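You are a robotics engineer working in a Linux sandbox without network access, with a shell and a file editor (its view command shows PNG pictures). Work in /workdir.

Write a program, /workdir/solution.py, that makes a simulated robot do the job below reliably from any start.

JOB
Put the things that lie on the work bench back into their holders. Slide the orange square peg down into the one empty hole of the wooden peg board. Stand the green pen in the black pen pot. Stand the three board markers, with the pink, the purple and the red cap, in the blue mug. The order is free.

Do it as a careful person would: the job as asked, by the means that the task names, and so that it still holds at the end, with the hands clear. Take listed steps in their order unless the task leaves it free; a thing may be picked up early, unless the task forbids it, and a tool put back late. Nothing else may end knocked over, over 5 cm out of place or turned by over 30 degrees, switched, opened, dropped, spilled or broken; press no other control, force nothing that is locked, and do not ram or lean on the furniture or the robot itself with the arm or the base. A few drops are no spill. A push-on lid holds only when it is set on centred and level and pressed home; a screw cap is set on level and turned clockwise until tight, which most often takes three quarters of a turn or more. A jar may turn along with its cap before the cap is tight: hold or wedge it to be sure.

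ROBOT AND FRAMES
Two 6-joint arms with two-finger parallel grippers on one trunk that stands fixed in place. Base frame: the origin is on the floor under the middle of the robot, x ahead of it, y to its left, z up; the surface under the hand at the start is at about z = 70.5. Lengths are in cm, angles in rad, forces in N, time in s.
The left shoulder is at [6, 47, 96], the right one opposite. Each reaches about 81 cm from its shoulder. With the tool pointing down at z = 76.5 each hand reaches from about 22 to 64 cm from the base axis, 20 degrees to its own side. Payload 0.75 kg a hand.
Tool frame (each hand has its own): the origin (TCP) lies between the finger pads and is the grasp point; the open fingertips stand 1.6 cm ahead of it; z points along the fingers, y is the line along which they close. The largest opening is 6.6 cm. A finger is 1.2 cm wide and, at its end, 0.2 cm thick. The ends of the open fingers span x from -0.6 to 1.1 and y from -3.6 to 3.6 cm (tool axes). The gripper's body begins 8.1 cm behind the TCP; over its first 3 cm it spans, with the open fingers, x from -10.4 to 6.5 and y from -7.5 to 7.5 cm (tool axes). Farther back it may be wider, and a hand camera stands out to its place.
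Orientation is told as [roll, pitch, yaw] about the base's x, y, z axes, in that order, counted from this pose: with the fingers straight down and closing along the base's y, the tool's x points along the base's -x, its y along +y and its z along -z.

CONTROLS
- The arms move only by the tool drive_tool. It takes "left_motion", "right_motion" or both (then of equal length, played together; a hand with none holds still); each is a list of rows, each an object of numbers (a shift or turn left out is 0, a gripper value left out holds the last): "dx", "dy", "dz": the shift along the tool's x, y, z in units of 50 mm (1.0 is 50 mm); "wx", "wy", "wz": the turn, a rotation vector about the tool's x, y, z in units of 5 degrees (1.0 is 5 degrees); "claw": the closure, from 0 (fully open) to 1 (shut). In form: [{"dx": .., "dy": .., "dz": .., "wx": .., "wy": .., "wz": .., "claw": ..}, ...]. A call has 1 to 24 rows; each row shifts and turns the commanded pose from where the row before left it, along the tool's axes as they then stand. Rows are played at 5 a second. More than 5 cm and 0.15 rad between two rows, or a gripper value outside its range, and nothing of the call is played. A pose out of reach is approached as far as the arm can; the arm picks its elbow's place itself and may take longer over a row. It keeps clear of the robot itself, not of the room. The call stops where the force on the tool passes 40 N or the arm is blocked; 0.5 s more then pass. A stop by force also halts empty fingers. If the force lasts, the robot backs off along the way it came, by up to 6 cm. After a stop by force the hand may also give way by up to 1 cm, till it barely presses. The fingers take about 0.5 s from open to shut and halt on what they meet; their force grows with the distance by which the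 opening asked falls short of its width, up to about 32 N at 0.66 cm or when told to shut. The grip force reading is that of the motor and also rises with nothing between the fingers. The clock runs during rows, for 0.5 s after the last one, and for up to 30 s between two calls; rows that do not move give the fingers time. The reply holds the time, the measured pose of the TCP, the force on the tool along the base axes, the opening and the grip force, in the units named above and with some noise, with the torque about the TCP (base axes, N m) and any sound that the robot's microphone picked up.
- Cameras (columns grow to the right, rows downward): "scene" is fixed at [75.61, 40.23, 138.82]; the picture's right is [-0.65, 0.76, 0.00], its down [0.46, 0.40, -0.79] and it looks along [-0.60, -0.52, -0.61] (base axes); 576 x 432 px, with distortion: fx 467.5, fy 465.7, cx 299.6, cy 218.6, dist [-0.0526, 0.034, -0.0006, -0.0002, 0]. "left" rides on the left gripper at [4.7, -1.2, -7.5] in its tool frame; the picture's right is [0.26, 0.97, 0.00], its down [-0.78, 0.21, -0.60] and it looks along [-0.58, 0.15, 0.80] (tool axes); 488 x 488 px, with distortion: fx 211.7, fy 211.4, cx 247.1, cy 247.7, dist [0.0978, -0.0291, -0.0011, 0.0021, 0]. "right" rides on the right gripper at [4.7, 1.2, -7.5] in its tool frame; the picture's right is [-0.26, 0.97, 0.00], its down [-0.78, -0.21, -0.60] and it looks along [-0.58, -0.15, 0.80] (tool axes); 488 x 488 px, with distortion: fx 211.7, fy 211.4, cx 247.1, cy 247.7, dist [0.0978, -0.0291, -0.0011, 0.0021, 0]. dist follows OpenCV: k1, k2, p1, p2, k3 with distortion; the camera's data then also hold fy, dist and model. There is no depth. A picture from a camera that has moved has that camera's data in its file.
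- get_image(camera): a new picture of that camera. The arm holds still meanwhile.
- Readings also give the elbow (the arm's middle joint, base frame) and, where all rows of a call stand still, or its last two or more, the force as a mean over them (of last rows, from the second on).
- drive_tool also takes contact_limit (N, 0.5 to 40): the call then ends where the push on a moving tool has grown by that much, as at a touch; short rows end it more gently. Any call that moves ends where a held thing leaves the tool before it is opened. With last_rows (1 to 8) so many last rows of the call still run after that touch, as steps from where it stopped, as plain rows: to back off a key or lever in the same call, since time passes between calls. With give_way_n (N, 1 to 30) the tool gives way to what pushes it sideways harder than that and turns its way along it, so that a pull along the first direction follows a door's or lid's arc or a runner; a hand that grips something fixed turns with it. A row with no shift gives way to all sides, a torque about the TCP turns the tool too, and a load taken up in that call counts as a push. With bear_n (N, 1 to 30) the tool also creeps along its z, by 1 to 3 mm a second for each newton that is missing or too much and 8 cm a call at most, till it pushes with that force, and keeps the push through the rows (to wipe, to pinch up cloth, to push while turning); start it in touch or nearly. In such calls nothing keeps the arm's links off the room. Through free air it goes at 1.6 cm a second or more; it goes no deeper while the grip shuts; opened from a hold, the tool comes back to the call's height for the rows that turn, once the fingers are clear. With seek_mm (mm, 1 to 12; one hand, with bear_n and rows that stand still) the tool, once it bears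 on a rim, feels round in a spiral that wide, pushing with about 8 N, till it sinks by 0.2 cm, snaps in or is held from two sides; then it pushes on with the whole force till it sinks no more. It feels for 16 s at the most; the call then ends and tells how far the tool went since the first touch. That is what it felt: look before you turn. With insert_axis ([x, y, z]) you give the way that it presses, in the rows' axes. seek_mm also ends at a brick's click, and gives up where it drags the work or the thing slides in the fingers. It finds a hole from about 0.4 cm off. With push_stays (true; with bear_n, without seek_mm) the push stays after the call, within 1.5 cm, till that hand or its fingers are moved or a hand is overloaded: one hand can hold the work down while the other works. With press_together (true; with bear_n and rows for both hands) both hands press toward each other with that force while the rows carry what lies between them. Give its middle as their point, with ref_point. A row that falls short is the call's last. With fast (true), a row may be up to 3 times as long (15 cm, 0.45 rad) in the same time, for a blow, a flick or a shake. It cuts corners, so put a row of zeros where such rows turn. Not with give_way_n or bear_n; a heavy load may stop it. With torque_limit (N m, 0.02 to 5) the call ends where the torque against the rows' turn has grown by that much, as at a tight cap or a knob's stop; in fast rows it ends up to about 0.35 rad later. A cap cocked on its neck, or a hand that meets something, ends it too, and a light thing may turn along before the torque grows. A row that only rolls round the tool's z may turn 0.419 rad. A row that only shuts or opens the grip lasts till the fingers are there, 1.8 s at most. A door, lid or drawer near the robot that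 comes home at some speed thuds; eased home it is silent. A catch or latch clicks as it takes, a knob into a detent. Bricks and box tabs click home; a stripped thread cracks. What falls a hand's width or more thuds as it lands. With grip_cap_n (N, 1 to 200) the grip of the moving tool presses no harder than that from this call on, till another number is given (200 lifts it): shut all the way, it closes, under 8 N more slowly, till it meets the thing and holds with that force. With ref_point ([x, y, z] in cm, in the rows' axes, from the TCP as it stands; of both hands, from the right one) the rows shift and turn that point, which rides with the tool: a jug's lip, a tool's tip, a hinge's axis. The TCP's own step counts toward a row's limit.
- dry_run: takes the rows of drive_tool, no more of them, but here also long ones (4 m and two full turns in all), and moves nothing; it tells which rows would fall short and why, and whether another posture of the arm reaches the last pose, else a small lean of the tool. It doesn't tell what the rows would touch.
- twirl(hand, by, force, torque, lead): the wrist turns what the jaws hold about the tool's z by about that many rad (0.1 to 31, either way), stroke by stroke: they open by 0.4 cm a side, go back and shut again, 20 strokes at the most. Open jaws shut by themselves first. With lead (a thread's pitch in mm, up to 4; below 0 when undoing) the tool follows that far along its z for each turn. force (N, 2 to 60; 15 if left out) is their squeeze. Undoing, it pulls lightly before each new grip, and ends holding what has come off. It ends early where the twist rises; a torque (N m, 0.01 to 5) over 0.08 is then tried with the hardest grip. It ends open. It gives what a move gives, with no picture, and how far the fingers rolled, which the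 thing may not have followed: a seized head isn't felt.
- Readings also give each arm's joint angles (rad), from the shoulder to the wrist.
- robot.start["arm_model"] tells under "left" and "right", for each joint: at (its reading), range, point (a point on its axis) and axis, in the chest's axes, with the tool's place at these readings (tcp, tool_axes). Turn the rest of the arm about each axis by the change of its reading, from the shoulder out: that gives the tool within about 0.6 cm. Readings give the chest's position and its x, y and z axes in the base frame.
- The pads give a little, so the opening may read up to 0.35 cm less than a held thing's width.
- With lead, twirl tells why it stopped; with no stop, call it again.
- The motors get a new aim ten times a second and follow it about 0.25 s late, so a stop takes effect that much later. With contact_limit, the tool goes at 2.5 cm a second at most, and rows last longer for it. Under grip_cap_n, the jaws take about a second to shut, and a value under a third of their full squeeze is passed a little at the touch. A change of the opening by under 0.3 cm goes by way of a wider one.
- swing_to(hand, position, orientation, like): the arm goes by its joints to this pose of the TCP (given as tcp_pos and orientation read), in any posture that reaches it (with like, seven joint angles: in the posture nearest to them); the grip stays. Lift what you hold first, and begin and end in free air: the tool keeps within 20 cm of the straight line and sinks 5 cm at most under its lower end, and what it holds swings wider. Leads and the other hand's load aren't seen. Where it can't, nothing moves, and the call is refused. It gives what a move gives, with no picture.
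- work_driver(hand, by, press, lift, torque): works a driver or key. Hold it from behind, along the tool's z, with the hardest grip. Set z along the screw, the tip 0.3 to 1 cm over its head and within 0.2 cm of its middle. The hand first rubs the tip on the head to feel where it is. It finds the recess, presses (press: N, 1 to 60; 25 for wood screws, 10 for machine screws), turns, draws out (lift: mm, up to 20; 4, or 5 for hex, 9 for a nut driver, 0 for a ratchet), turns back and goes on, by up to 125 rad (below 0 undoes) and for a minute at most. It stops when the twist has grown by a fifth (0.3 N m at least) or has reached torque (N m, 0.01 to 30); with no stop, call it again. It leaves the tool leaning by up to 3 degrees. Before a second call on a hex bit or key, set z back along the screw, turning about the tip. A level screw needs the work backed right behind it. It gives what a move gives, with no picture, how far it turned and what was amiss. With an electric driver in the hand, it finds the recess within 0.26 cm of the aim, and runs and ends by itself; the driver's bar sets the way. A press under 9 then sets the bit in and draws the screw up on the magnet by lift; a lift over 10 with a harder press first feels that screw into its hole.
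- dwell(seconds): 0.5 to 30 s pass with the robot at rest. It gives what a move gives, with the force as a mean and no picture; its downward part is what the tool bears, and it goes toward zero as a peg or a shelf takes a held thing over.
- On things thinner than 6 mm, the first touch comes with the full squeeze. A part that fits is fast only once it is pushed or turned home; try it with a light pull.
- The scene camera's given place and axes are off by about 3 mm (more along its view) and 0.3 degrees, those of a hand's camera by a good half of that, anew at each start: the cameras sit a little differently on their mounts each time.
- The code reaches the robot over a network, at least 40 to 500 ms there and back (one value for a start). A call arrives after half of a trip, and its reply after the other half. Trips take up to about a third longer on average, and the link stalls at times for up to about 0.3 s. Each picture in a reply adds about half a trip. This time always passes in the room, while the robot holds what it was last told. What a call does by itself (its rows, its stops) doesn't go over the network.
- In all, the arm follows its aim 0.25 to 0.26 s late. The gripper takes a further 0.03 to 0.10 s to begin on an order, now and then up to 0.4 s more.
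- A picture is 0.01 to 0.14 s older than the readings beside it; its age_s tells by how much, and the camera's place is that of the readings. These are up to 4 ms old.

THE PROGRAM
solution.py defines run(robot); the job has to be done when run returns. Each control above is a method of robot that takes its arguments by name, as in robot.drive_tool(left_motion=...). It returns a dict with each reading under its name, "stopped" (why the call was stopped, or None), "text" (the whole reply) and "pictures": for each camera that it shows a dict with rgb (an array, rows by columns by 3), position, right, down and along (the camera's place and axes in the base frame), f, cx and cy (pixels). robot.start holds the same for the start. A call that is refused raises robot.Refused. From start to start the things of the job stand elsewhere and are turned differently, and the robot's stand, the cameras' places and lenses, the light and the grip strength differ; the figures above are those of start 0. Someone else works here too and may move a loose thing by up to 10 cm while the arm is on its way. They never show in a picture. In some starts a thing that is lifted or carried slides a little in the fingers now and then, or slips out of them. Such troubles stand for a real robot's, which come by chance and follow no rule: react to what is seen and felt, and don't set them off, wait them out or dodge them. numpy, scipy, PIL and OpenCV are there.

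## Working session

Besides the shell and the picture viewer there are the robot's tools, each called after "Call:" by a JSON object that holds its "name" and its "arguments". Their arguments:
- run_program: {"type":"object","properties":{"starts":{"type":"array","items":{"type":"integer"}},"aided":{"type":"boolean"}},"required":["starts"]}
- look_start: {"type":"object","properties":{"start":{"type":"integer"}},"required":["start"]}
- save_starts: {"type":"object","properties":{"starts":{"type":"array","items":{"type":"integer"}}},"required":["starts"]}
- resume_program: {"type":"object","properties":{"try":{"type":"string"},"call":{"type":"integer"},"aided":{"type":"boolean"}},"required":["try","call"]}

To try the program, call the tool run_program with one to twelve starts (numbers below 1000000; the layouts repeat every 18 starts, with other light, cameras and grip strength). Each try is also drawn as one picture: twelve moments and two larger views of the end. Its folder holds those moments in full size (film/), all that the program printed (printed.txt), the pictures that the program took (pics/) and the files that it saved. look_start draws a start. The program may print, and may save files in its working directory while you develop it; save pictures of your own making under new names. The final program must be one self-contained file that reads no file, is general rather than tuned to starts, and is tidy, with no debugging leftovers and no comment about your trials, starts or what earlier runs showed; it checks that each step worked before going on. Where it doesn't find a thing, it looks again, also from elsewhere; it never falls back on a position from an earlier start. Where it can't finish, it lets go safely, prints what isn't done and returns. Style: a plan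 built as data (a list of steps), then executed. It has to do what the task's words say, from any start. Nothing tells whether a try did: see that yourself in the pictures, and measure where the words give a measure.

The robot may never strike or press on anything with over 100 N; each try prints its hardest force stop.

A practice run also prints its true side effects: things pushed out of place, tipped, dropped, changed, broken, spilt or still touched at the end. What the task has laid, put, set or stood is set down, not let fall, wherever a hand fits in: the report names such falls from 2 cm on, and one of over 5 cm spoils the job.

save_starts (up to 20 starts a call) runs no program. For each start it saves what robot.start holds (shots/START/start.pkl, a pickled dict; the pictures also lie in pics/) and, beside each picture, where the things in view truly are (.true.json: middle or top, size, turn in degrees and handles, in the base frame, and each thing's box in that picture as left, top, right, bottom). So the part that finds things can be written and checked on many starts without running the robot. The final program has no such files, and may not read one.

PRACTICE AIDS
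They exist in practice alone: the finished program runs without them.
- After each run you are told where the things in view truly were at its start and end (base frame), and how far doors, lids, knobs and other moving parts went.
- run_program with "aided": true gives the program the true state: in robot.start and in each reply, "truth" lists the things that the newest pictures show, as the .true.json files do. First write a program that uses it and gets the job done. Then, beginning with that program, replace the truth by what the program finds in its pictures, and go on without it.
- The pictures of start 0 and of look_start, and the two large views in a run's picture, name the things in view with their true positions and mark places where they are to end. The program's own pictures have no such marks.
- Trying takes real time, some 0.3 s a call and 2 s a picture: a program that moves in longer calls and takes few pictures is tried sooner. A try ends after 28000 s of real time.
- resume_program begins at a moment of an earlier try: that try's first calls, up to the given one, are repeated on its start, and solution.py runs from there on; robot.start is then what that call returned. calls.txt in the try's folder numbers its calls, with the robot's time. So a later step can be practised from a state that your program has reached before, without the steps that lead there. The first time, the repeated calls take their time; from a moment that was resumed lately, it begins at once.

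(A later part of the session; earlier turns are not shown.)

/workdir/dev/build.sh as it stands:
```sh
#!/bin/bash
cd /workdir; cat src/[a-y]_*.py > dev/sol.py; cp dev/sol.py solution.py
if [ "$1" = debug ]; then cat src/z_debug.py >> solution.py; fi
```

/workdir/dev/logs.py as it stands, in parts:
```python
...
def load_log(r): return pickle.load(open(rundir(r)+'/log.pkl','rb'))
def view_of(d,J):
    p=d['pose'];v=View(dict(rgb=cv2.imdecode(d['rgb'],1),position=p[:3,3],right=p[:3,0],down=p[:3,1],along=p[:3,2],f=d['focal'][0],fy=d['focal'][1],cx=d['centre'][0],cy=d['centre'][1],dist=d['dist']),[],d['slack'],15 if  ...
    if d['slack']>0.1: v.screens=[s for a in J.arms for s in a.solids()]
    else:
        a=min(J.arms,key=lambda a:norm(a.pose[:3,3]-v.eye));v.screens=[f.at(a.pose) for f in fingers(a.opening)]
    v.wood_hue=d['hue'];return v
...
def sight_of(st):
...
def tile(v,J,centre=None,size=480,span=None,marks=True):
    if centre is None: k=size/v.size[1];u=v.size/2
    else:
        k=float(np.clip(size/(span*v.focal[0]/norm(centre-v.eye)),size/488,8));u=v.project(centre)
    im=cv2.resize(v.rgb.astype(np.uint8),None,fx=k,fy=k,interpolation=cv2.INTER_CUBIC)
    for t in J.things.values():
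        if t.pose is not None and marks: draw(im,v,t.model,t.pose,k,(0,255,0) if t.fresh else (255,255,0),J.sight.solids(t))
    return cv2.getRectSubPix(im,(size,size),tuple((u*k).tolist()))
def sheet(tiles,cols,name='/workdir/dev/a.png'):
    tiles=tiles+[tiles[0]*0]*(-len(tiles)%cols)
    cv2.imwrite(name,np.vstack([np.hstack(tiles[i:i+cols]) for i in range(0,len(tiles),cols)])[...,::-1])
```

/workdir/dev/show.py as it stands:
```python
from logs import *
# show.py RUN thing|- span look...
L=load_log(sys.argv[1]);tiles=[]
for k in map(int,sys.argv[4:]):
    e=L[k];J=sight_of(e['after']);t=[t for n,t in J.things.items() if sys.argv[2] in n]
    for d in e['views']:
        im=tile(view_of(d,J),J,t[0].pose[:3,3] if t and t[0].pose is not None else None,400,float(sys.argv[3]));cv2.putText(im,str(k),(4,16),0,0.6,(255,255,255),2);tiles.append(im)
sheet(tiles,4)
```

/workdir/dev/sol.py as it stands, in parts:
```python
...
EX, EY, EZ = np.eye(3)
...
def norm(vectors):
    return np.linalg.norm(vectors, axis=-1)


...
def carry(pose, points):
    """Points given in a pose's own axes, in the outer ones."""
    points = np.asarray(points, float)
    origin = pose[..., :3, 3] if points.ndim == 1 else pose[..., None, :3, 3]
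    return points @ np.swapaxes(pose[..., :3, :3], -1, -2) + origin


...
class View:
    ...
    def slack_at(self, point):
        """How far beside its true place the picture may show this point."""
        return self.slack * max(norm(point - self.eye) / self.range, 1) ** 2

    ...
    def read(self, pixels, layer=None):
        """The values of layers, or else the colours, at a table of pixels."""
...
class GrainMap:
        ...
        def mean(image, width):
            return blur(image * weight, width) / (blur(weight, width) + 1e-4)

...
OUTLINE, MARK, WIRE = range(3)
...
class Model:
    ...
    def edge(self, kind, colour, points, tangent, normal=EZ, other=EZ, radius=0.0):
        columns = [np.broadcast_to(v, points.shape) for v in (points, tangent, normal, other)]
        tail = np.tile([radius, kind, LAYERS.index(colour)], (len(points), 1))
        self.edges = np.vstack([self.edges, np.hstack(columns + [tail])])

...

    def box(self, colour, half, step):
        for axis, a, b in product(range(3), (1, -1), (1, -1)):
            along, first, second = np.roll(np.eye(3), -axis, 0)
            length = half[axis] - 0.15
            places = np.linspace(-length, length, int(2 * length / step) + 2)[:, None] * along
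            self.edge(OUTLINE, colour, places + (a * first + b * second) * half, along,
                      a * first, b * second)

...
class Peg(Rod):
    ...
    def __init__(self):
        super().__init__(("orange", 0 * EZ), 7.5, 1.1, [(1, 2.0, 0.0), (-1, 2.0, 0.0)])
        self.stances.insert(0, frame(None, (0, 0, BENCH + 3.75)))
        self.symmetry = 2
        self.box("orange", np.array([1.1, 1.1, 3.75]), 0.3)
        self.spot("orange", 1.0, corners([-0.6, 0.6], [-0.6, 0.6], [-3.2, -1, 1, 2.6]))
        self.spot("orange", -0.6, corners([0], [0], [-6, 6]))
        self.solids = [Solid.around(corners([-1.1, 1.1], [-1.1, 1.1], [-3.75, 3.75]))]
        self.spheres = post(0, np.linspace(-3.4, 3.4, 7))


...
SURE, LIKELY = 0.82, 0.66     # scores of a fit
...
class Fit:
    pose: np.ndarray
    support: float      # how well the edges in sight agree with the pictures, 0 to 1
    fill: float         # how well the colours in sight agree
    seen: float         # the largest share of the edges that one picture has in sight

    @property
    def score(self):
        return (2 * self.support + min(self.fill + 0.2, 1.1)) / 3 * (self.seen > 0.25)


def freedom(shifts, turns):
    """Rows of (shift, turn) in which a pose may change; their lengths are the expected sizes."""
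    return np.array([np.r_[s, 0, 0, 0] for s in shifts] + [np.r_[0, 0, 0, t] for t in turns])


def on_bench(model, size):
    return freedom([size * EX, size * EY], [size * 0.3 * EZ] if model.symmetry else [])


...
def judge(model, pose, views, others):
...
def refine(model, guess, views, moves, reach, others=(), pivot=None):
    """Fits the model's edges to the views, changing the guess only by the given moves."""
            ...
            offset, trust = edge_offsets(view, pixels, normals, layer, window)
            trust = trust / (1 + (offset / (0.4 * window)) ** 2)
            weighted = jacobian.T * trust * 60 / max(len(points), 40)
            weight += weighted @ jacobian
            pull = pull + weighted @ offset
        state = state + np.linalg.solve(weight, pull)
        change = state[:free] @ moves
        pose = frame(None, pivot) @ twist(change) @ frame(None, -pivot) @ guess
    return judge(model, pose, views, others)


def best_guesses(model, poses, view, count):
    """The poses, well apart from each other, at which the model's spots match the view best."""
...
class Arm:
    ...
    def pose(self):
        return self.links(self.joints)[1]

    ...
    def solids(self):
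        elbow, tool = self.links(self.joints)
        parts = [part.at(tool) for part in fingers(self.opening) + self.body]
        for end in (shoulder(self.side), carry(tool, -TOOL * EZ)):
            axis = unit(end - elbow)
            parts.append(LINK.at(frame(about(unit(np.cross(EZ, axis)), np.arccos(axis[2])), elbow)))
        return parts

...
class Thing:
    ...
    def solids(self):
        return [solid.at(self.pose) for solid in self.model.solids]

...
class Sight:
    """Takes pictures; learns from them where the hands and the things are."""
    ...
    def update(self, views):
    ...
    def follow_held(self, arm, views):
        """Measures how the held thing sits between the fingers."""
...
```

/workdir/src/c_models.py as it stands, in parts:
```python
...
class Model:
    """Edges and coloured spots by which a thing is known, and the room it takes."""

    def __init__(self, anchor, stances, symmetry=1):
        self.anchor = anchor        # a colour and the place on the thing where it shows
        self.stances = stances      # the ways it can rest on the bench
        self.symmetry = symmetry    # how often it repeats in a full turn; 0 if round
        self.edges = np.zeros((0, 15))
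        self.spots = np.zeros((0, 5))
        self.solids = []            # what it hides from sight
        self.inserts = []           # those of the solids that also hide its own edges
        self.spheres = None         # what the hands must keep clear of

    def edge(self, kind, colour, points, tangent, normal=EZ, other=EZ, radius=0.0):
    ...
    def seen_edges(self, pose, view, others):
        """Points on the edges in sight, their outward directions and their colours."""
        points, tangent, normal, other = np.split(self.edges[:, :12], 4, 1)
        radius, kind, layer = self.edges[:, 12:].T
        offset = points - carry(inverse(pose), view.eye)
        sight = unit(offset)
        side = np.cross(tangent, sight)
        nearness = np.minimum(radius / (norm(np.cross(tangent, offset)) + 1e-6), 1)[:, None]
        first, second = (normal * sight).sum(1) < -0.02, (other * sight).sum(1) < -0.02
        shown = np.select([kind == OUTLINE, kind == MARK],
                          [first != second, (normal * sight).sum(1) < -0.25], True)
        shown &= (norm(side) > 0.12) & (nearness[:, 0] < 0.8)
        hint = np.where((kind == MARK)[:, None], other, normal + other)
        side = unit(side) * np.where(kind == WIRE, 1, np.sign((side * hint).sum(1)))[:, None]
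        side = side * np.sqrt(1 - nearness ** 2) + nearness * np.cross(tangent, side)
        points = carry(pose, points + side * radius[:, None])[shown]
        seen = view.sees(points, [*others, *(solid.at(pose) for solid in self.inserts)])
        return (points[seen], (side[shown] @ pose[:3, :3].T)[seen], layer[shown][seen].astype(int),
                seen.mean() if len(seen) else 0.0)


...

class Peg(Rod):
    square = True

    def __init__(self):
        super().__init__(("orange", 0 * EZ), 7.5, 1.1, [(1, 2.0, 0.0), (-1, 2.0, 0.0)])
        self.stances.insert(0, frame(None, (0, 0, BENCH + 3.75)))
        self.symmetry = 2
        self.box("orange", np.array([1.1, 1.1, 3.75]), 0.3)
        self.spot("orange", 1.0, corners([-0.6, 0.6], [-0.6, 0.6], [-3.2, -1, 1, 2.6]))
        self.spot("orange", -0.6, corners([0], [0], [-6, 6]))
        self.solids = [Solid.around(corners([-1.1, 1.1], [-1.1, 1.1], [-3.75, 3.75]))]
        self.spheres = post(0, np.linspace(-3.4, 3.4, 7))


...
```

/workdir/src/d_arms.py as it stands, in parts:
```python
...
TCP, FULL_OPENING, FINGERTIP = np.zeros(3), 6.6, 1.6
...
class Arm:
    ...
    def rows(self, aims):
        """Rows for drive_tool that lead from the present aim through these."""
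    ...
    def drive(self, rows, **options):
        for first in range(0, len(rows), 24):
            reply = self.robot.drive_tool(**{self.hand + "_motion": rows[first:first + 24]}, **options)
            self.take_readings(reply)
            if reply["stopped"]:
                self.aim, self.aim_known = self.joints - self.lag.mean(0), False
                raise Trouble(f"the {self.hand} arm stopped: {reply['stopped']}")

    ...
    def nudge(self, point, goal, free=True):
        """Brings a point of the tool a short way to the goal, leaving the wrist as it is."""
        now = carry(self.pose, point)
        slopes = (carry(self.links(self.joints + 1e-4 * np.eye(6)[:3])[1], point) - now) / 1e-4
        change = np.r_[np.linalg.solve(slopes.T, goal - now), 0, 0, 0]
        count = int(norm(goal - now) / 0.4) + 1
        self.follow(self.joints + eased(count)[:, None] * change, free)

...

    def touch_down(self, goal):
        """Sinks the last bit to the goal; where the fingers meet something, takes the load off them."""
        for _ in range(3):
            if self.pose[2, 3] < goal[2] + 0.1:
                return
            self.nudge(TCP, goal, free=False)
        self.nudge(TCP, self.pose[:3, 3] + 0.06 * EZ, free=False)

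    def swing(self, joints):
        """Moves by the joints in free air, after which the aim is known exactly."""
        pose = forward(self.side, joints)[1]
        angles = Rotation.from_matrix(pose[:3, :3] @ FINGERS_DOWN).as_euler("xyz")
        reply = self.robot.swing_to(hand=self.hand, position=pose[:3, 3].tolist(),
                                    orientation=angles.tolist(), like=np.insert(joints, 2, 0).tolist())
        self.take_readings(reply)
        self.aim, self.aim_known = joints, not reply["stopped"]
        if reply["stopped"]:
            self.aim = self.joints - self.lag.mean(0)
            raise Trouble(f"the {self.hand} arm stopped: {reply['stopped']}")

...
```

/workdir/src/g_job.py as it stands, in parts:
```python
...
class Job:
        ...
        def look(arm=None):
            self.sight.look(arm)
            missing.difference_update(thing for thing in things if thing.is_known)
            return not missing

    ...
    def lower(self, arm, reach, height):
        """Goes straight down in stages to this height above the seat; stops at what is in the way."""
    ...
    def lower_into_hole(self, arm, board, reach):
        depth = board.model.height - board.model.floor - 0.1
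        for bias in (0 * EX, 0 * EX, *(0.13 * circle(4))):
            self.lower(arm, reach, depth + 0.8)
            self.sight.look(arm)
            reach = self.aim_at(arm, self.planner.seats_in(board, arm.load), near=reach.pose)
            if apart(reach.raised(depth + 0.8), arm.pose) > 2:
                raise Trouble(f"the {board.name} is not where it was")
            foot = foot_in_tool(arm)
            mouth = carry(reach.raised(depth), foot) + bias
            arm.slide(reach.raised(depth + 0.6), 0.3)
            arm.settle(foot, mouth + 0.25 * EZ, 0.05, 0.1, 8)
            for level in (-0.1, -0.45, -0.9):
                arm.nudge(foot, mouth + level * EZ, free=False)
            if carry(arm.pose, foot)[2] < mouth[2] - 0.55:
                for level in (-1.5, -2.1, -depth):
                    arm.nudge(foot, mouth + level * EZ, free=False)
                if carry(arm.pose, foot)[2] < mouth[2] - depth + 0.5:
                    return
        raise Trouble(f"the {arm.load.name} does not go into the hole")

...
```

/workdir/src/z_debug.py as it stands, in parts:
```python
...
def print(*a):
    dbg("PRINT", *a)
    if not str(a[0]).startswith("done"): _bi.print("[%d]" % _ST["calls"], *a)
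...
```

View /workdir/dev/a.png

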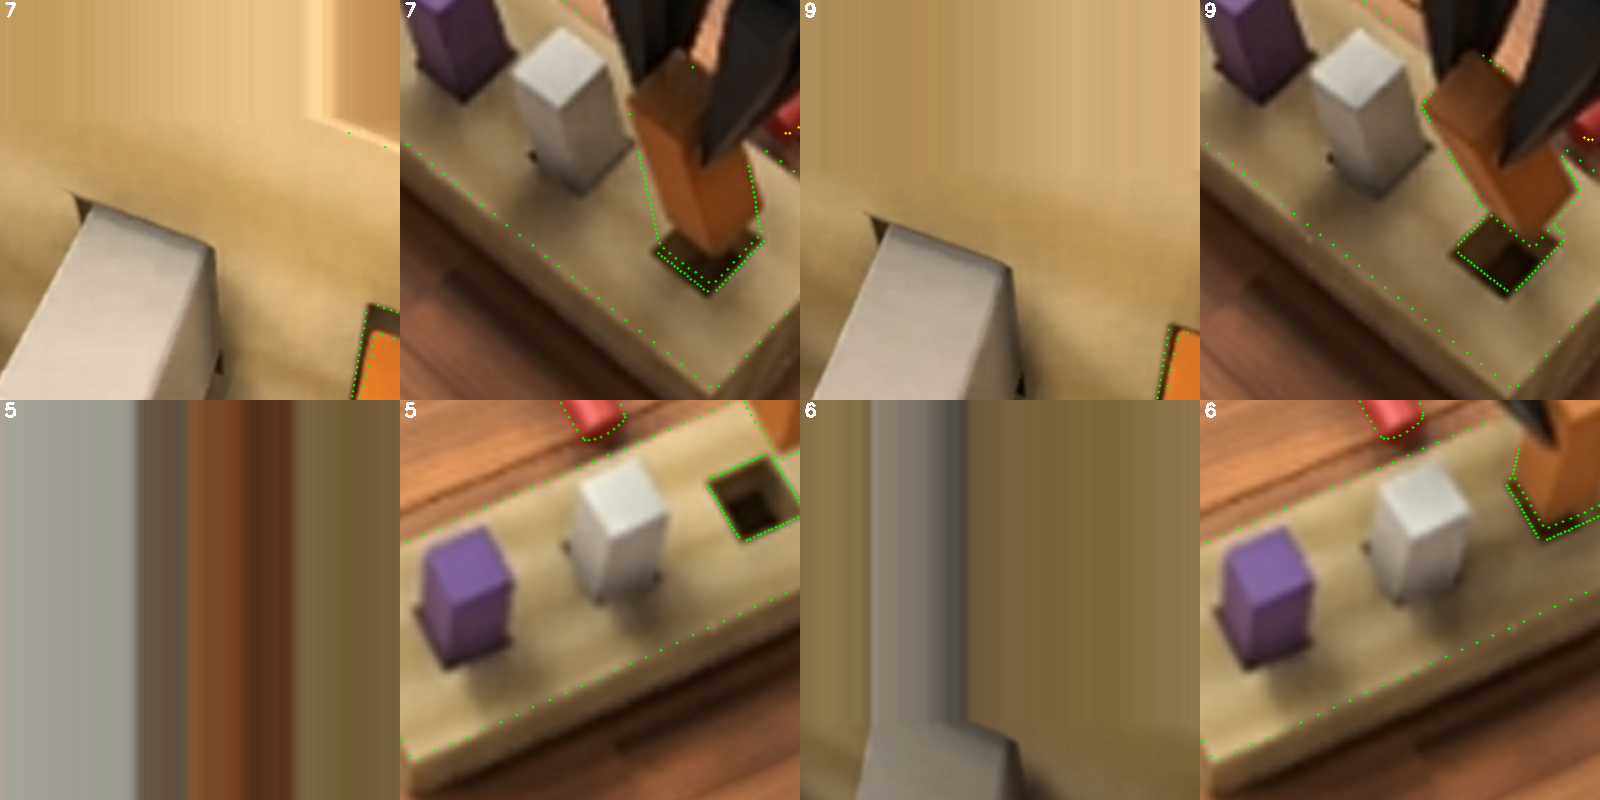

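```bash
cd /workdir/dev && python show.py 011_start18 orange 11 6 7 && cp a.png b.png && python show.py 011_start30 orange 11 5 6 && python -c "
from PIL import Image
a,b=Image.open('b.png'),Image.open('a.png');c=Image.new('RGB',(a.width,a.height*2));c.paste(a,(0,0));c.paste(b,(0,a.height));c.save('a.png')"
```

```text
(no output)
```

View /workdir/dev/a.png

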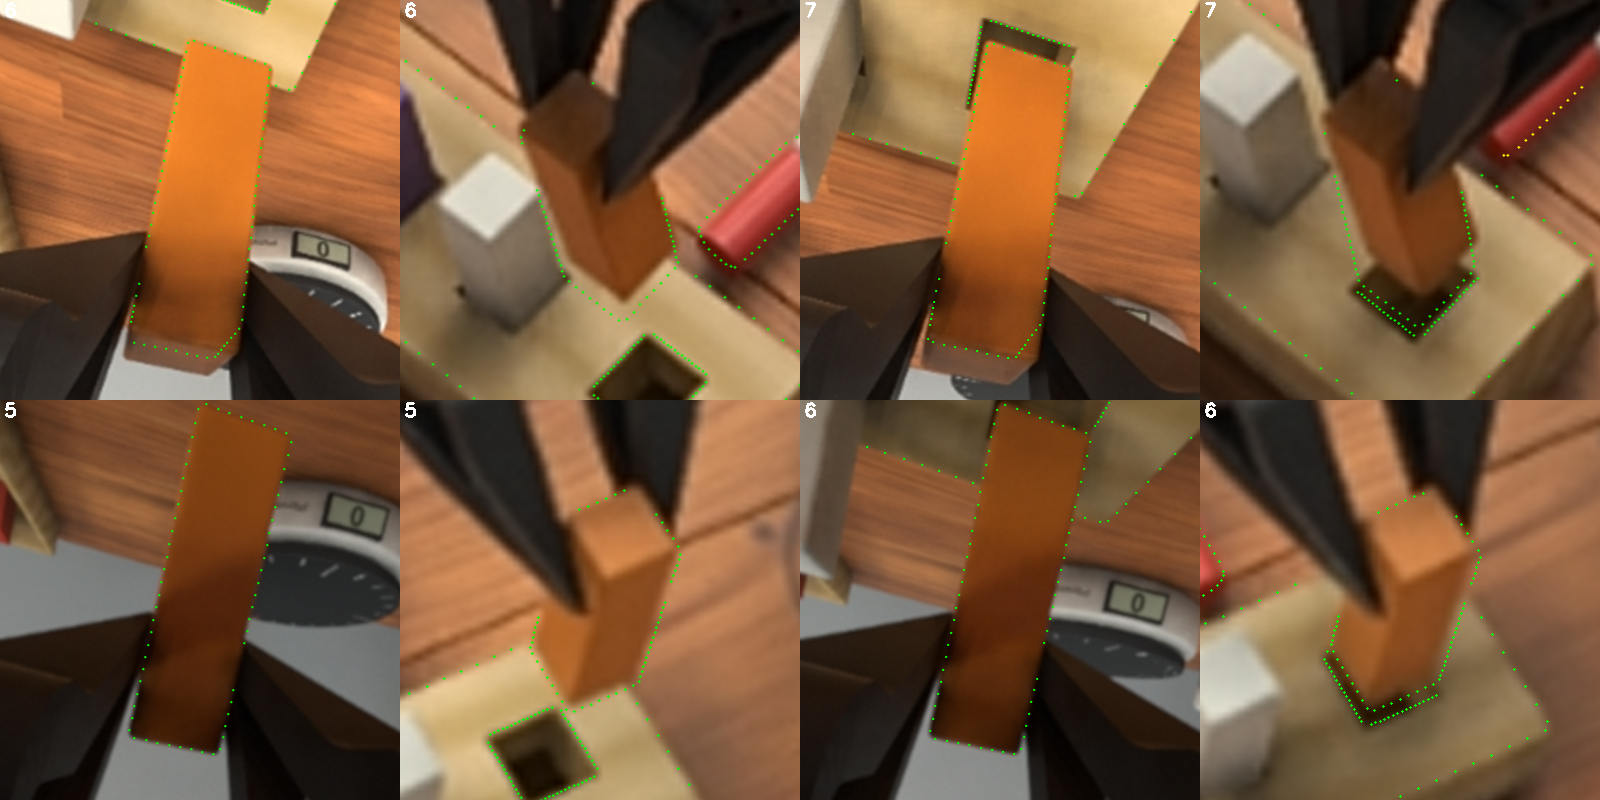

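```bash
cd /workdir/dev && cat > z1.py <<'E'
from logs import *
tiles=[]
for run,k,end in (('011_start18',7,-1),('011_start18',7,1),('011_start14',8,-1),('011_start14',9,1),('011_start17',6,-1),('011_start17',4,1),('011_start30',4,1),('008_start9',4,1)):
    e=load_log(run)[k];J=sight_of(e['after']);t=J.things['orange peg'];v=view_of(e['views'][0],J)
    c=t.pose[:3,3]+end*np.sign(t.pose[2,2])*3.3*t.pose[:3,2]
    tiles.append(tile(v,J,c,400,4.5,marks=False))
sheet(tiles,4)
E
python z1.py
```

```text
(no output)
```

View /workdir/dev/a.png

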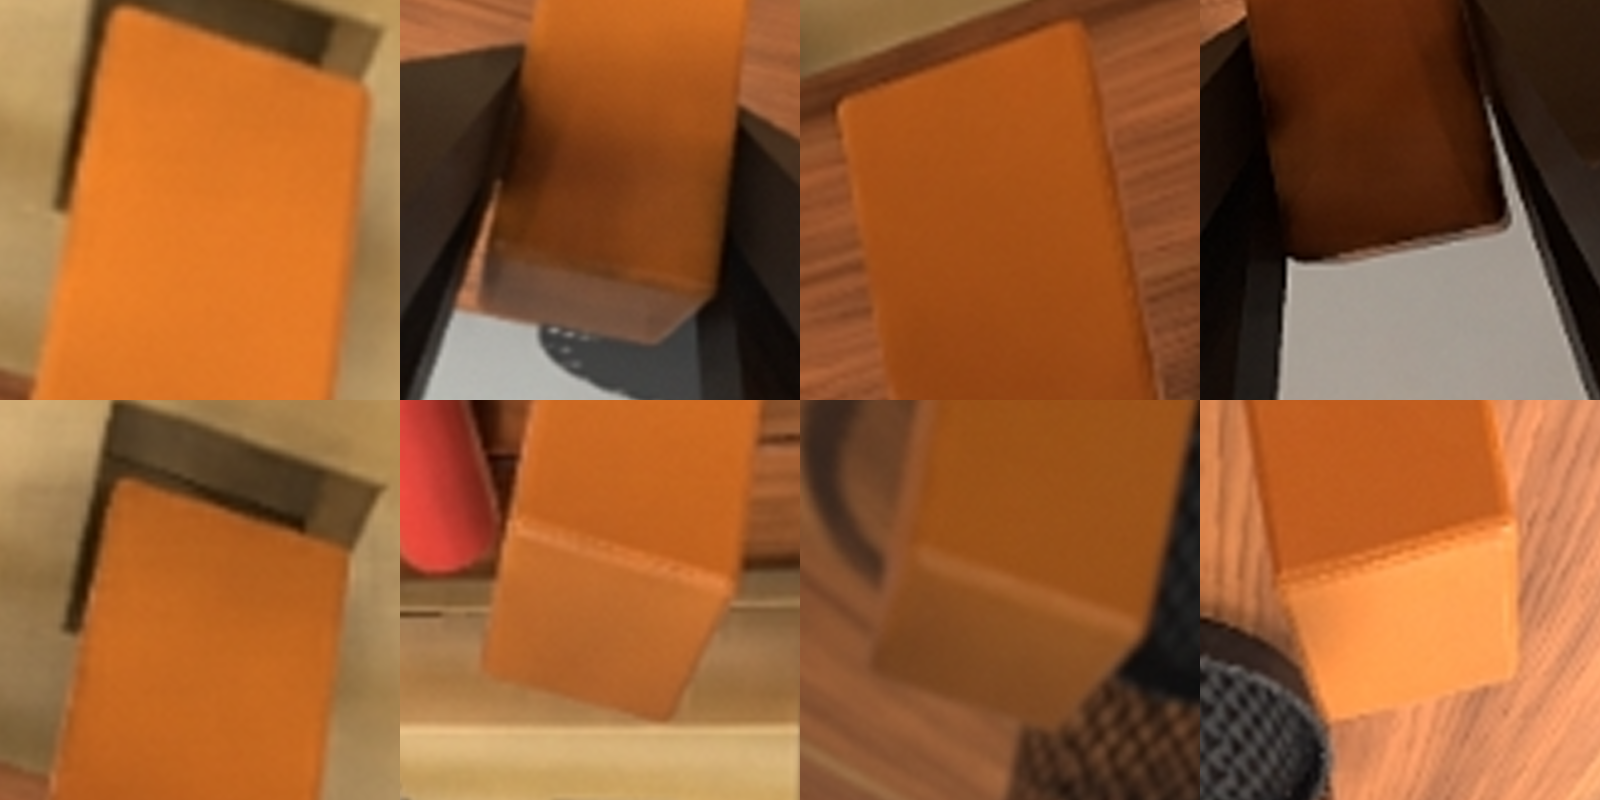

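```bash
cd /workdir && python - <<'E'
p='src/c_models.py';s=open(p).read()
s=s.replace('''    def box(self, colour, half, step):
        for axis''','''    def box(self, colour, half, rounding, step):
        for axis''')
s=s.replace('''            self.edge(OUTLINE, colour, places + (a * first + b * second) * half, along,
                      a * first, b * second)''','''            self.edge(OUTLINE, colour, places + (a * first + b * second) * (half - rounding), along,
                      a * first, b * second, rounding)''')
s=s.replace('np.array([1.1, 1.1, 3.75]), 0.3)','np.array([1.1, 1.1, 3.75]), 0.15, 0.3)')
open(p,'w').write(s)
E
dev/build.sh; cd dev; cat > pegev.py <<'E'
from logs import *
import sol
RUNS='011_start14 011_start17 011_start18 011_start30 008_start0 008_start2 008_start9 007_start1'.split()+sys.argv[2:]
def data():
    for r in RUNS:
        L=load_log(r);seq=[]
        for i,e in enumerate(L):
            a=e['after'];T=e['truth']
            if not any(x['load']=='orange peg' for x in a['arms']) or not T: continue
            b,_,_,em=a['things']['peg board'];p=a['things']['orange peg'][0];hole=carry(b,[0,em,3.4])
            th=[t for t in T if t['name']=='left peg hole'];tp=[t for t in T if t['name']=='square peg' and t['centre'][2]>75.5]
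            if not th or not tp or norm((hole-p[:3,3])[:2])>2: continue
            h=np.array(th[0]['top']);h[2]=73.9
            seq.append((i,e,np.array(tp[0]['centre'])-h,tp[0]['tilt']))
        yield r,seq
def evaluate(verbose=True,setup=None):
    E=[]
    for r,seq in D:
        prev=None
        for i,e,true,tilt in seq:
            J=sight_of(e['before']);arm=[a for a in J.arms if a.load][0]
            if prev and prev[0]==i-1: arm.grip=prev[1]
            if setup: setup(J)
            keep=[J.things['orange peg'],J.things['peg board']];V=[view_of(d,J) for d in e['views']]
            J.sight.things=keep;J.sight.update(V);prev=(i,arm.grip)
            p,b=keep;hole=carry(b.pose,[0,b.model.empty,3.4]);err=p.pose[:3,3]-hole-true
            tl=np.degrees(np.arccos(abs(p.pose[2,2])))
            if true[2]<6: E.append(np.r_[err,tl-tilt])
            if verbose: print(r,i,'err',err,'tilt %.1f/%d'%(tl,tilt),'*'*(true[2]<6))
    E=np.array(E);print('mean',E.mean(0),'rms',np.sqrt((E**2).mean(0)),'max',np.abs(E).max(0))
D=list(data())
if __name__=='__main__': evaluate(sys.argv[1]=='v')
E
python pegev.py v
```

```text
Traceback (most recent call last):
  File "/workdir/dev/pegev.py", line 32, in <module>
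    if __name__=='__main__': evaluate(sys.argv[1]=='v')
                             ~~~~~~~~^^^^^^^^^^^^^^^^^^
  File "/workdir/dev/pegev.py", line 29, in evaluate
    if verbose: print(r,i,'err',err,'tilt %.1f/%d'%(tl,tilt),'*'*(true[2]<6))
                                                             ~~~^^~~~~~~~~~~
TypeError: can't multiply sequence by non-int of type 'numpy.bool'
```

```bash
cd /workdir/dev; sed -i "s/'\*'\*(true\[2\]<6)/'*'*int(true[2]<6)/" pegev.py; python pegev.py v
```

```text
011_start14 8 err [ 0.15  0.02 -0.04] tilt 2.1/2 
011_start14 9 err [ 0.15 -0.01 -0.04] tilt 0.3/1 *
011_start17 5 err [ 0.21  0.06 -0.48] tilt 2.3/1 
011_start17 6 err [ 0.17  0.03 -0.51] tilt 1.0/1 *
011_start18 5 err [-0.01 -0.25 -0.66] tilt 4.7/0 
011_start18 6 err [ 0.17  0.05 -0.62] tilt 2.0/5 
011_start18 7 err [ 0.32  0.09 -0.67] tilt 0.7/3 *
011_start18 8 err [ 0.32  0.04 -0.57] tilt 6.8/9 *
011_start18 9 err [ 0.19 -0.02 -0.12] tilt 9.5/10 *
011_start30 5 err [-0.01  0.03 -0.05] tilt 0.7/0 
011_start30 6 err [ 0.16  0.04 -0.  ] tilt 0.3/0 *
008_start0 5 err [ 0.04 -0.22 -0.5 ] tilt 5.1/1 
008_start0 45 err [ 0.   -0.24  0.16] tilt 1.3/1 
008_start0 46 err [-0.02 -0.24  0.16] tilt 1.1/3 *
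008_start2 5 err [ 0.11 -0.13 -0.07] tilt 0.5/0 
008_start2 6 err [ 0.13 -0.19 -0.08] tilt 0.4/1 *
008_start9 5 err [ 0.33  0.03 -0.34] tilt 1.5/1 
008_start9 6 err [ 0.37 -0.08 -0.33] tilt 0.8/1 *
007_start1 5 err [-0.07 -0.01  0.25] tilt 2.9/3 
007_start1 6 err [-0.08  0.01  0.18] tilt 0.4/0 *
mean [ 0.17 -0.03 -0.2  -0.78] rms [0.22 0.11 0.35 1.24] max [0.37 0.24 0.67 2.34]
```

```bash
cd /workdir/dev; cat > z2.py <<'E'
from logs import *
tiles=[]
for a in sys.argv[1:]:
    run,k=a.split(':');e=load_log(run)[int(k)];J=sight_of(e['before']);V=[view_of(d,J) for d in e['views']]
    t=J.things['orange peg'];J.sight.things=[t,J.things['peg board']];J.sight.update(V)
    for v in V: tiles.append(tile(v,J,t.pose[:3,3],400,11))
sheet(tiles,4)
E
python z2.py 011_start17:6 008_start9:6 008_start0:46 011_start18:5
```

```text
(no output)
```

View /workdir/dev/a.png

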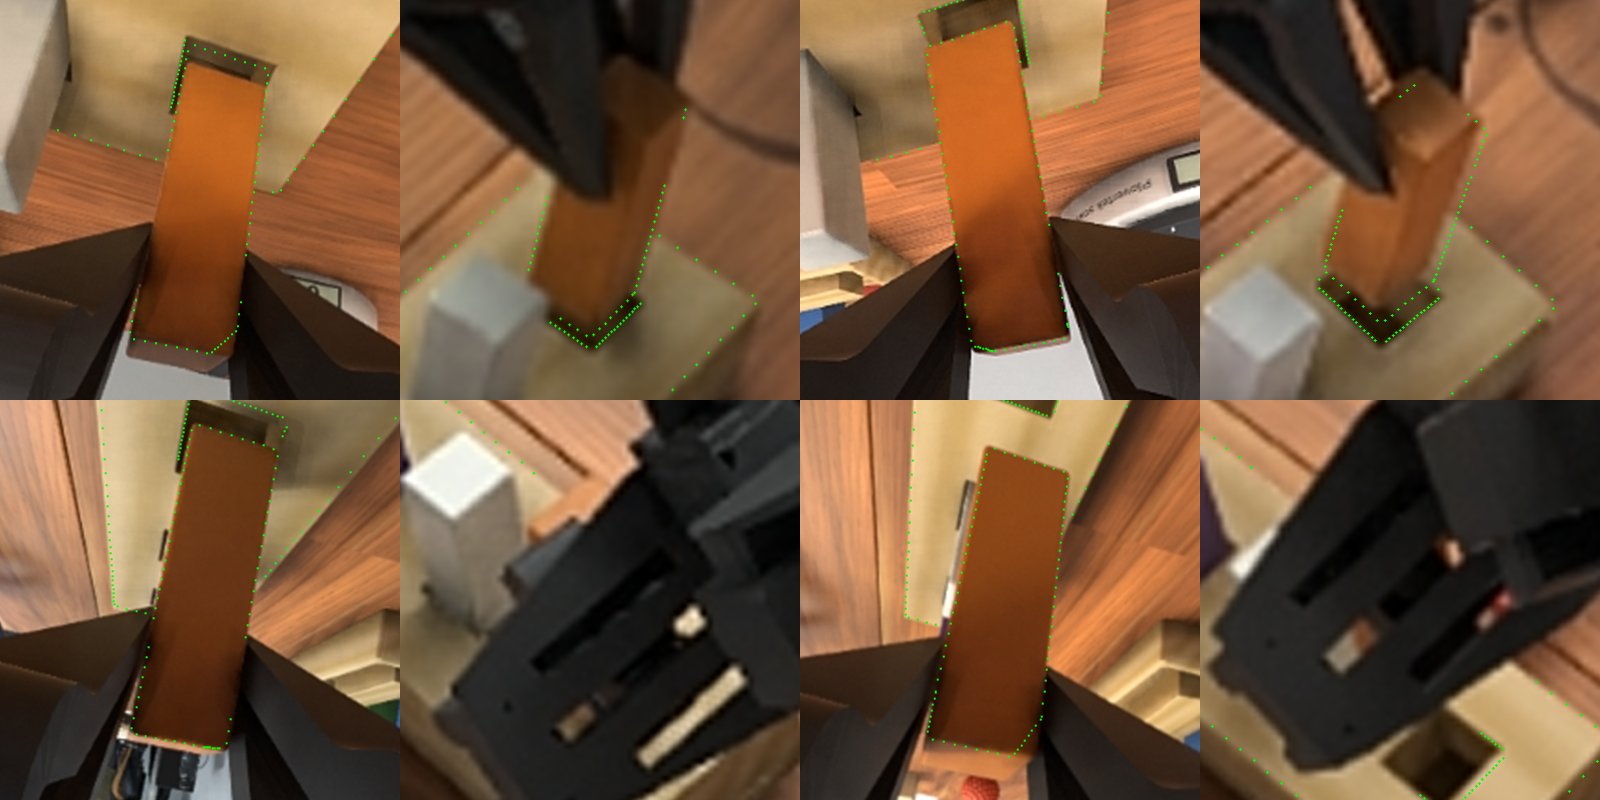

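```bash
cd /workdir && python - <<'E'
p='src/c_models.py';s=open(p).read()
s=s.replace('''    """Edges and coloured spots by which a thing is known, and the room it takes."""

''','''    """Edges and coloured spots by which a thing is known, and the room it takes."""

    grazing = 0.02      # a face that is seen more flatly than this does not show its colour

''')
s=s.replace('''        first, second = (normal * sight).sum(1) < -0.02, (other * sight).sum(1) < -0.02
''','''        first, second = ((face * sight).sum(1) < -self.grazing for face in (normal, other))
''')
s=s.replace('''class Peg(Rod):
    square = True
''','''class Peg(Rod):
    square, grazing = True, 0.3
''')
open(p,'w').write(s)
E
dev/build.sh; cd dev; python - <<'E'
import sys;sys.argv=['','q']
from pegev import *
for g in (0.12,0.2,0.3,0.4):
    Peg.grazing=g;print(g,end=' ');evaluate(g==0.3)
E
```

```text
0.12 mean [ 0.13  0.01 -0.23 -0.51] rms [0.18 0.04 0.45 1.05] max [0.31 0.08 0.92 2.24]
0.2 mean [ 0.12  0.01 -0.23 -0.58] rms [0.17 0.04 0.44 1.26] max [0.3  0.08 0.92 3.16]
0.3 011_start14 8 err [0.07 0.04 0.04] tilt 1.9/2 
011_start14 9 err [0.07 0.01 0.03] tilt 0.6/1 *
011_start17 5 err [-0.18 -0.02  0.12] tilt 0.9/1 
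011_start17 6 err [-0.03 -0.02  0.09] tilt 1.6/1 *
011_start18 5 err [-0.07 -0.03  0.01] tilt 0.9/0 
011_start18 6 err [-0.09  0.02  0.05] tilt 5.0/5 
011_start18 7 err [-0.04  0.02  0.12] tilt 3.1/3 *
011_start18 8 err [ 0.02 -0.02  0.05] tilt 8.6/9 *
011_start18 9 err [ 0.07 -0.05  0.05] tilt 9.6/10 *
011_start30 5 err [-0.    0.03 -0.05] tilt 0.5/0 
011_start30 6 err [ 0.17  0.05 -0.  ] tilt 0.1/0 *
008_start0 5 err [ 0.04 -0.2  -0.5 ] tilt 5.2/1 
008_start0 45 err [-0.02 -0.06  0.26] tilt 0.6/1 
008_start0 46 err [-0.05 -0.    0.26] tilt 1.9/3 *
008_start2 5 err [ 0.1  -0.21 -0.37] tilt 2.0/0 
008_start2 6 err [ 0.09 -0.01 -0.92] tilt 1.2/1 *
008_start9 5 err [ 0.32  0.05 -0.23] tilt 2.3/1 
008_start9 6 err [ 0.38 -0.05 -0.23] tilt 2.5/1 *
007_start1 5 err [-0.05 -0.01  0.25] tilt 3.4/3 
007_start1 6 err [-0.05  0.01  0.17] tilt 0.4/0 *
mean [ 0.06 -0.01 -0.04  0.06] rms [0.14 0.03 0.32 0.67] max [0.38 0.05 0.92 1.46]
0.4 mean [ 0.06 -0.02  0.05  0.07] rms [0.15 0.05 0.14 0.71] max [0.38 0.13 0.26 1.46]
```

```bash
cd /workdir/dev; python z2.py 008_start2:5 008_start2:6 008_start9:5 008_start9:6
```

```text
(no output)
```

View /workdir/dev/a.png

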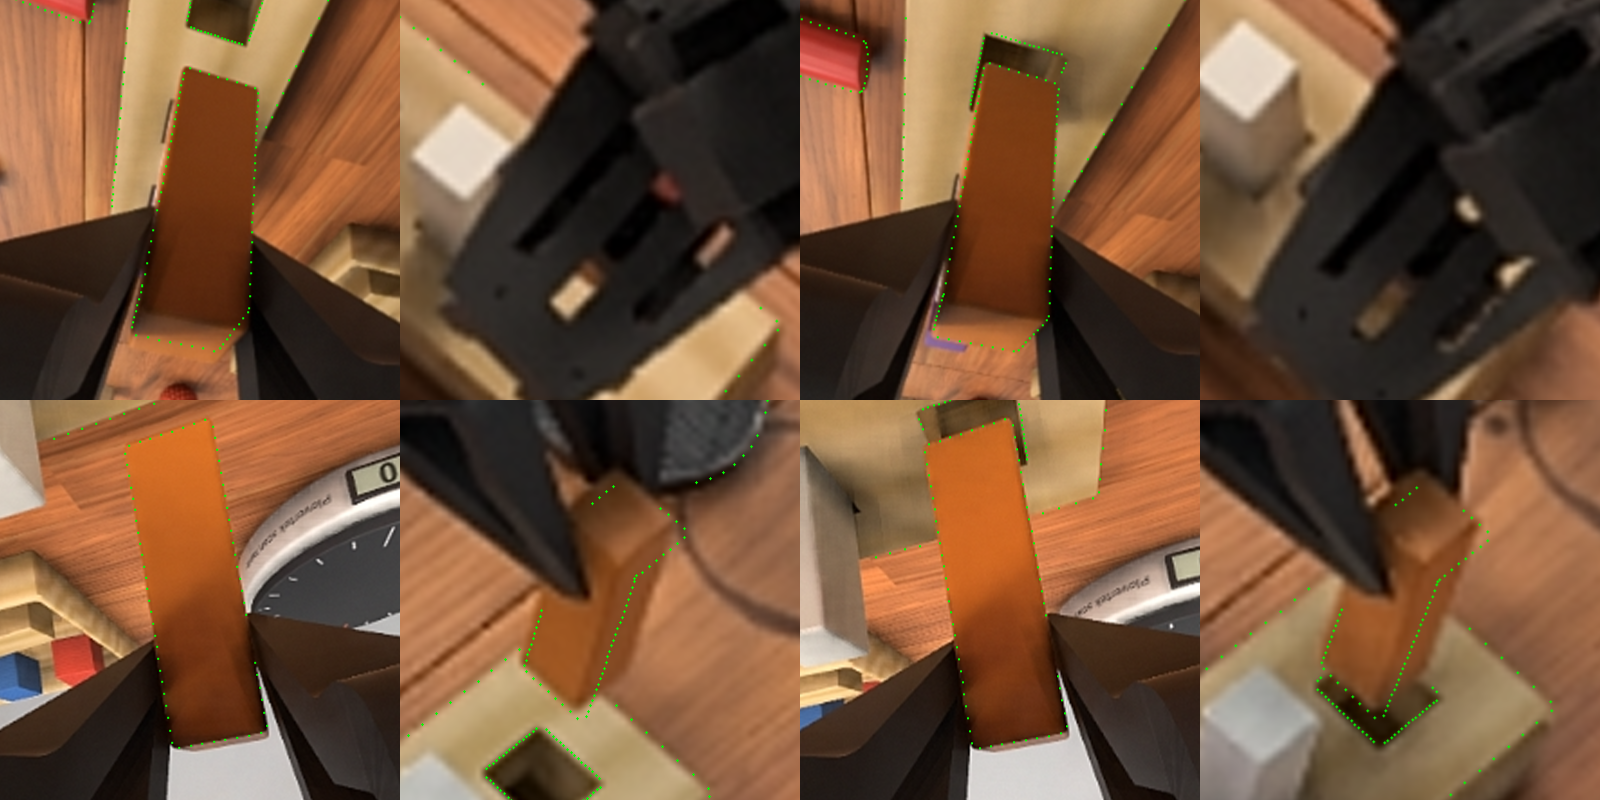

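```bash
cd /workdir && python - <<'E'
p='src/c_models.py';s=open(p).read()
s=s.replace('''    grazing = 0.02      # a face that is seen more flatly than this does not show its colour
''','''    glossy = 0.0    # an end face that is seen more flatly than this does not show its colour
''')
s=s.replace('''        first, second = ((face * sight).sum(1) < -self.grazing for face in (normal, other))
''','''        first, second = ((face * sight).sum(1) < -0.02 - self.glossy * np.abs(face[:, 2])
                         for face in (normal, other))
''')
s=s.replace("square, grazing = True, 0.3","square, glossy = True, 0.48")
open(p,'w').write(s)
E
dev/build.sh; cd dev; python - <<'E'
import sys;sys.argv=['','q']
from pegev import *
for g in (0.38,0.48,0.6):
    Peg.glossy=g;print(g,end=' ');evaluate(g==0.48)
E
```

```text
0.38 mean [ 0.06 -0.03  0.05 -0.37] rms [0.11 0.07 0.12 0.61] max [0.23 0.18 0.26 1.28]
0.48 011_start14 8 err [0.07 0.04 0.04] tilt 2.1/2 
011_start14 9 err [ 0.09 -0.    0.01] tilt 0.3/1 *
011_start17 5 err [-0.16  0.    0.1 ] tilt 0.9/1 
011_start17 6 err [ 0.05 -0.    0.07] tilt 0.4/1 *
011_start18 5 err [-0.06 -0.04 -0.01] tilt 0.8/0 
011_start18 6 err [-0.05  0.03  0.02] tilt 5.4/5 
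011_start18 7 err [-0.03  0.02  0.11] tilt 3.1/3 *
011_start18 8 err [ 0.01 -0.03  0.06] tilt 8.4/9 *
011_start18 9 err [ 0.05 -0.06  0.05] tilt 9.4/10 *
011_start30 5 err [-0.01  0.03 -0.05] tilt 0.7/0 
011_start30 6 err [ 0.16  0.04 -0.  ] tilt 0.3/0 *
008_start0 5 err [-0.01 -0.02  0.31] tilt 1.3/1 
008_start0 45 err [-0.02 -0.05  0.26] tilt 0.6/1 
008_start0 46 err [-0.05 -0.01  0.26] tilt 1.7/3 *
008_start2 5 err [ 0.1  -0.11 -0.06] tilt 0.1/0 
008_start2 6 err [ 0.13 -0.14 -0.05] tilt 0.5/1 *
008_start9 5 err [ 0.17  0.06 -0.17] tilt 1.2/1 
008_start9 6 err [ 0.23 -0.06 -0.17] tilt 0.8/1 *
007_start1 5 err [-0.06 -0.02  0.14] tilt 1.8/3 
007_start1 6 err [-0.06  0.    0.05] tilt 1.5/0 *
mean [ 0.06 -0.02  0.04 -0.25] rms [0.11 0.05 0.11 0.75] max [0.23 0.14 0.26 1.5 ]
0.6 mean [ 0.06 -0.02  0.03 -0.27] rms [0.1  0.05 0.11 0.71] max [0.23 0.14 0.26 1.29]
```

```bash
cd /workdir && python - <<'E'
p='src/c_models.py';s=open(p).read()
s=s.replace("square, glossy = True, 0.48","square, glossy = True, 0.55")
s=s.replace('''    seen: float         # the largest share of the edges that one picture has in sight
''','''    seen: float         # the largest share of the edges that one picture has in sight
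    shifts: list = ()   # for each picture, by how many pixels it shows the thing out of place
''')
s=s.replace('''    return judge(model, pose, views, others)


def best_guesses''','''    fit = judge(model, pose, views, others)
    fit.shifts = [own[1:] * view.slack_at(pivot) * view.focal / norm(pivot - view.eye)
                  for view, own in zip(views, state[free:].reshape(-1, 3))]
    return fit


def best_guesses''')
open(p,'w').write(s)
E
dev/build.sh; cd dev; python - <<'E'
import sys;sys.argv=['','q']
from pegev import *
import sol
up=Sight.update
def mk(zf,slack):
    def update(self,views):
        up(self,views);arm=[a for a in self.arms if a.load][0];b=self.things[1]
        mv=freedom([0.3*EX,0.3*EY,zf*EZ],[0.05*EZ])
        fit=refine(b.model,b.pose,views,mv,0.3,self.solids(b),carry(b.pose,[0,b.model.empty,3.4]));b.pose=fit.pose
        if slack:
            for v,s in zip(views,fit.shifts): v.centre=v.centre+s;v.slack=min(v.slack,slack)
        self.follow_held(arm,views)
    return update
for zf,sl in ((1e-4,0),(1e-4,0.04),(0.2,0),(0.2,0.04),(0.2,0.015)):
    Sight.update=mk(zf,sl);print(zf,sl,end=' ');evaluate((zf,sl)==(0.2,0.04))
E
```

```text
0.0001 0 mean [ 0.05 -0.01  0.03 -0.23] rms [0.1  0.06 0.12 0.66] max [0.23 0.11 0.27 1.22]
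0.0001 0.04 mean [ 0.04 -0.    0.02 -0.05] rms [0.07 0.05 0.09 0.67] max [0.12 0.11 0.24 1.15]
0.2 0 mean [ 0.14 -0.02 -0.14 -0.22] rms [0.16 0.07 0.16 0.66] max [0.24 0.15 0.3  1.26]
0.2 0.04 011_start14 8 err [-0.    0.05 -0.01] tilt 1.2/2 
011_start14 9 err [ 0.03  0.02 -0.06] tilt 1.3/1 *
011_start17 5 err [-0.13  0.01  0.03] tilt 1.0/1 
011_start17 6 err [ 0.07  0.01 -0.03] tilt 0.7/1 *
011_start18 5 err [-0.04 -0.13 -0.24] tilt 1.0/0 
011_start18 6 err [ 0.01  0.01 -0.1 ] tilt 5.6/5 
011_start18 7 err [ 0.07  0.03 -0.1 ] tilt 2.6/3 *
011_start18 8 err [ 0.05 -0.02 -0.1 ] tilt 8.4/9 *
011_start18 9 err [ 0.09 -0.06 -0.06] tilt 9.4/10 *
011_start30 5 err [-0.02  0.05 -0.03] tilt 0.5/0 
011_start30 6 err [ 0.16  0.04 -0.08] tilt 1.5/0 *
008_start0 5 err [ 0.02 -0.1  -0.14] tilt 1.0/1 
008_start0 45 err [ 0.01 -0.17 -0.07] tilt 0.6/1 
008_start0 46 err [-0.03 -0.18 -0.13] tilt 1.7/3 *
008_start2 5 err [ 0.08 -0.13 -0.26] tilt 0.1/0 
008_start2 6 err [ 0.11 -0.15 -0.19] tilt 0.6/1 *
008_start9 5 err [ 0.09  0.06 -0.08] tilt 1.2/1 
008_start9 6 err [ 0.1  -0.03 -0.12] tilt 0.5/1 *
007_start1 5 err [-0.01 -0.01 -0.04] tilt 1.6/3 
007_start1 6 err [ 0.05  0.04 -0.17] tilt 1.8/0 *
mean [ 0.07 -0.03 -0.1  -0.06] rms [0.09 0.08 0.11 0.94] max [0.16 0.18 0.19 1.81]
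0.2 0.015 mean [ 0.06 -0.03 -0.1   0.01] rms [0.07 0.08 0.11 1.05] max [0.13 0.17 0.2  1.89]
```

```bash
cd /workdir && python - <<'E'
p='src/d_arms.py';s=open(p).read()
a=s.index("    def touch_down");b=s.index("    def swing(self")
s=s[:a]+'''    def touch_down(self, goal):
        """Sinks the last bit to the goal; where the fingers meet something, stops pressing on it."""
        for _ in range(4):
            self.nudge(TCP, goal, free=False)
            if self.pose[2, 3] < goal[2] + 0.1:
                return
        aim = self.joints - np.clip(self.joints - self.aim, *self.lag)
        rows, self.aim = self.rows([aim]), aim
        self.drive(rows)

'''+s[b:]
open(p,'w').write(s)
p='src/e_sight.py';s=open(p).read()
s=s.rstrip('\n')+'''

    def look_closely(self, arm, holder):
        """Measures the held thing against the holder right beside it, on which the views are pinned."""
        views = self.look(arm)
        fit = refine(holder.model, holder.pose, views, on_bench(holder.model, 0.3), 0.3, self.solids(holder))
        if fit.score > LIKELY:
            holder.pose = fit.pose
            for view, shift in zip(views, fit.shifts):
                view.centre, view.slack = view.centre + shift, 0.04
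            self.follow_held(arm, views)


'''
open(p,'w').write(s)
p='src/g_job.py';s=open(p).read()
s=s.replace('''            self.lower(arm, reach, depth + 0.8)
            self.sight.look(arm)
''','''            self.lower(arm, reach, depth + 0.8)
            self.sight.look_closely(arm, board)
''')
open(p,'w').write(s)
E
dev/build.sh debug; python -c "import solution"
```

```text
(no output)
```

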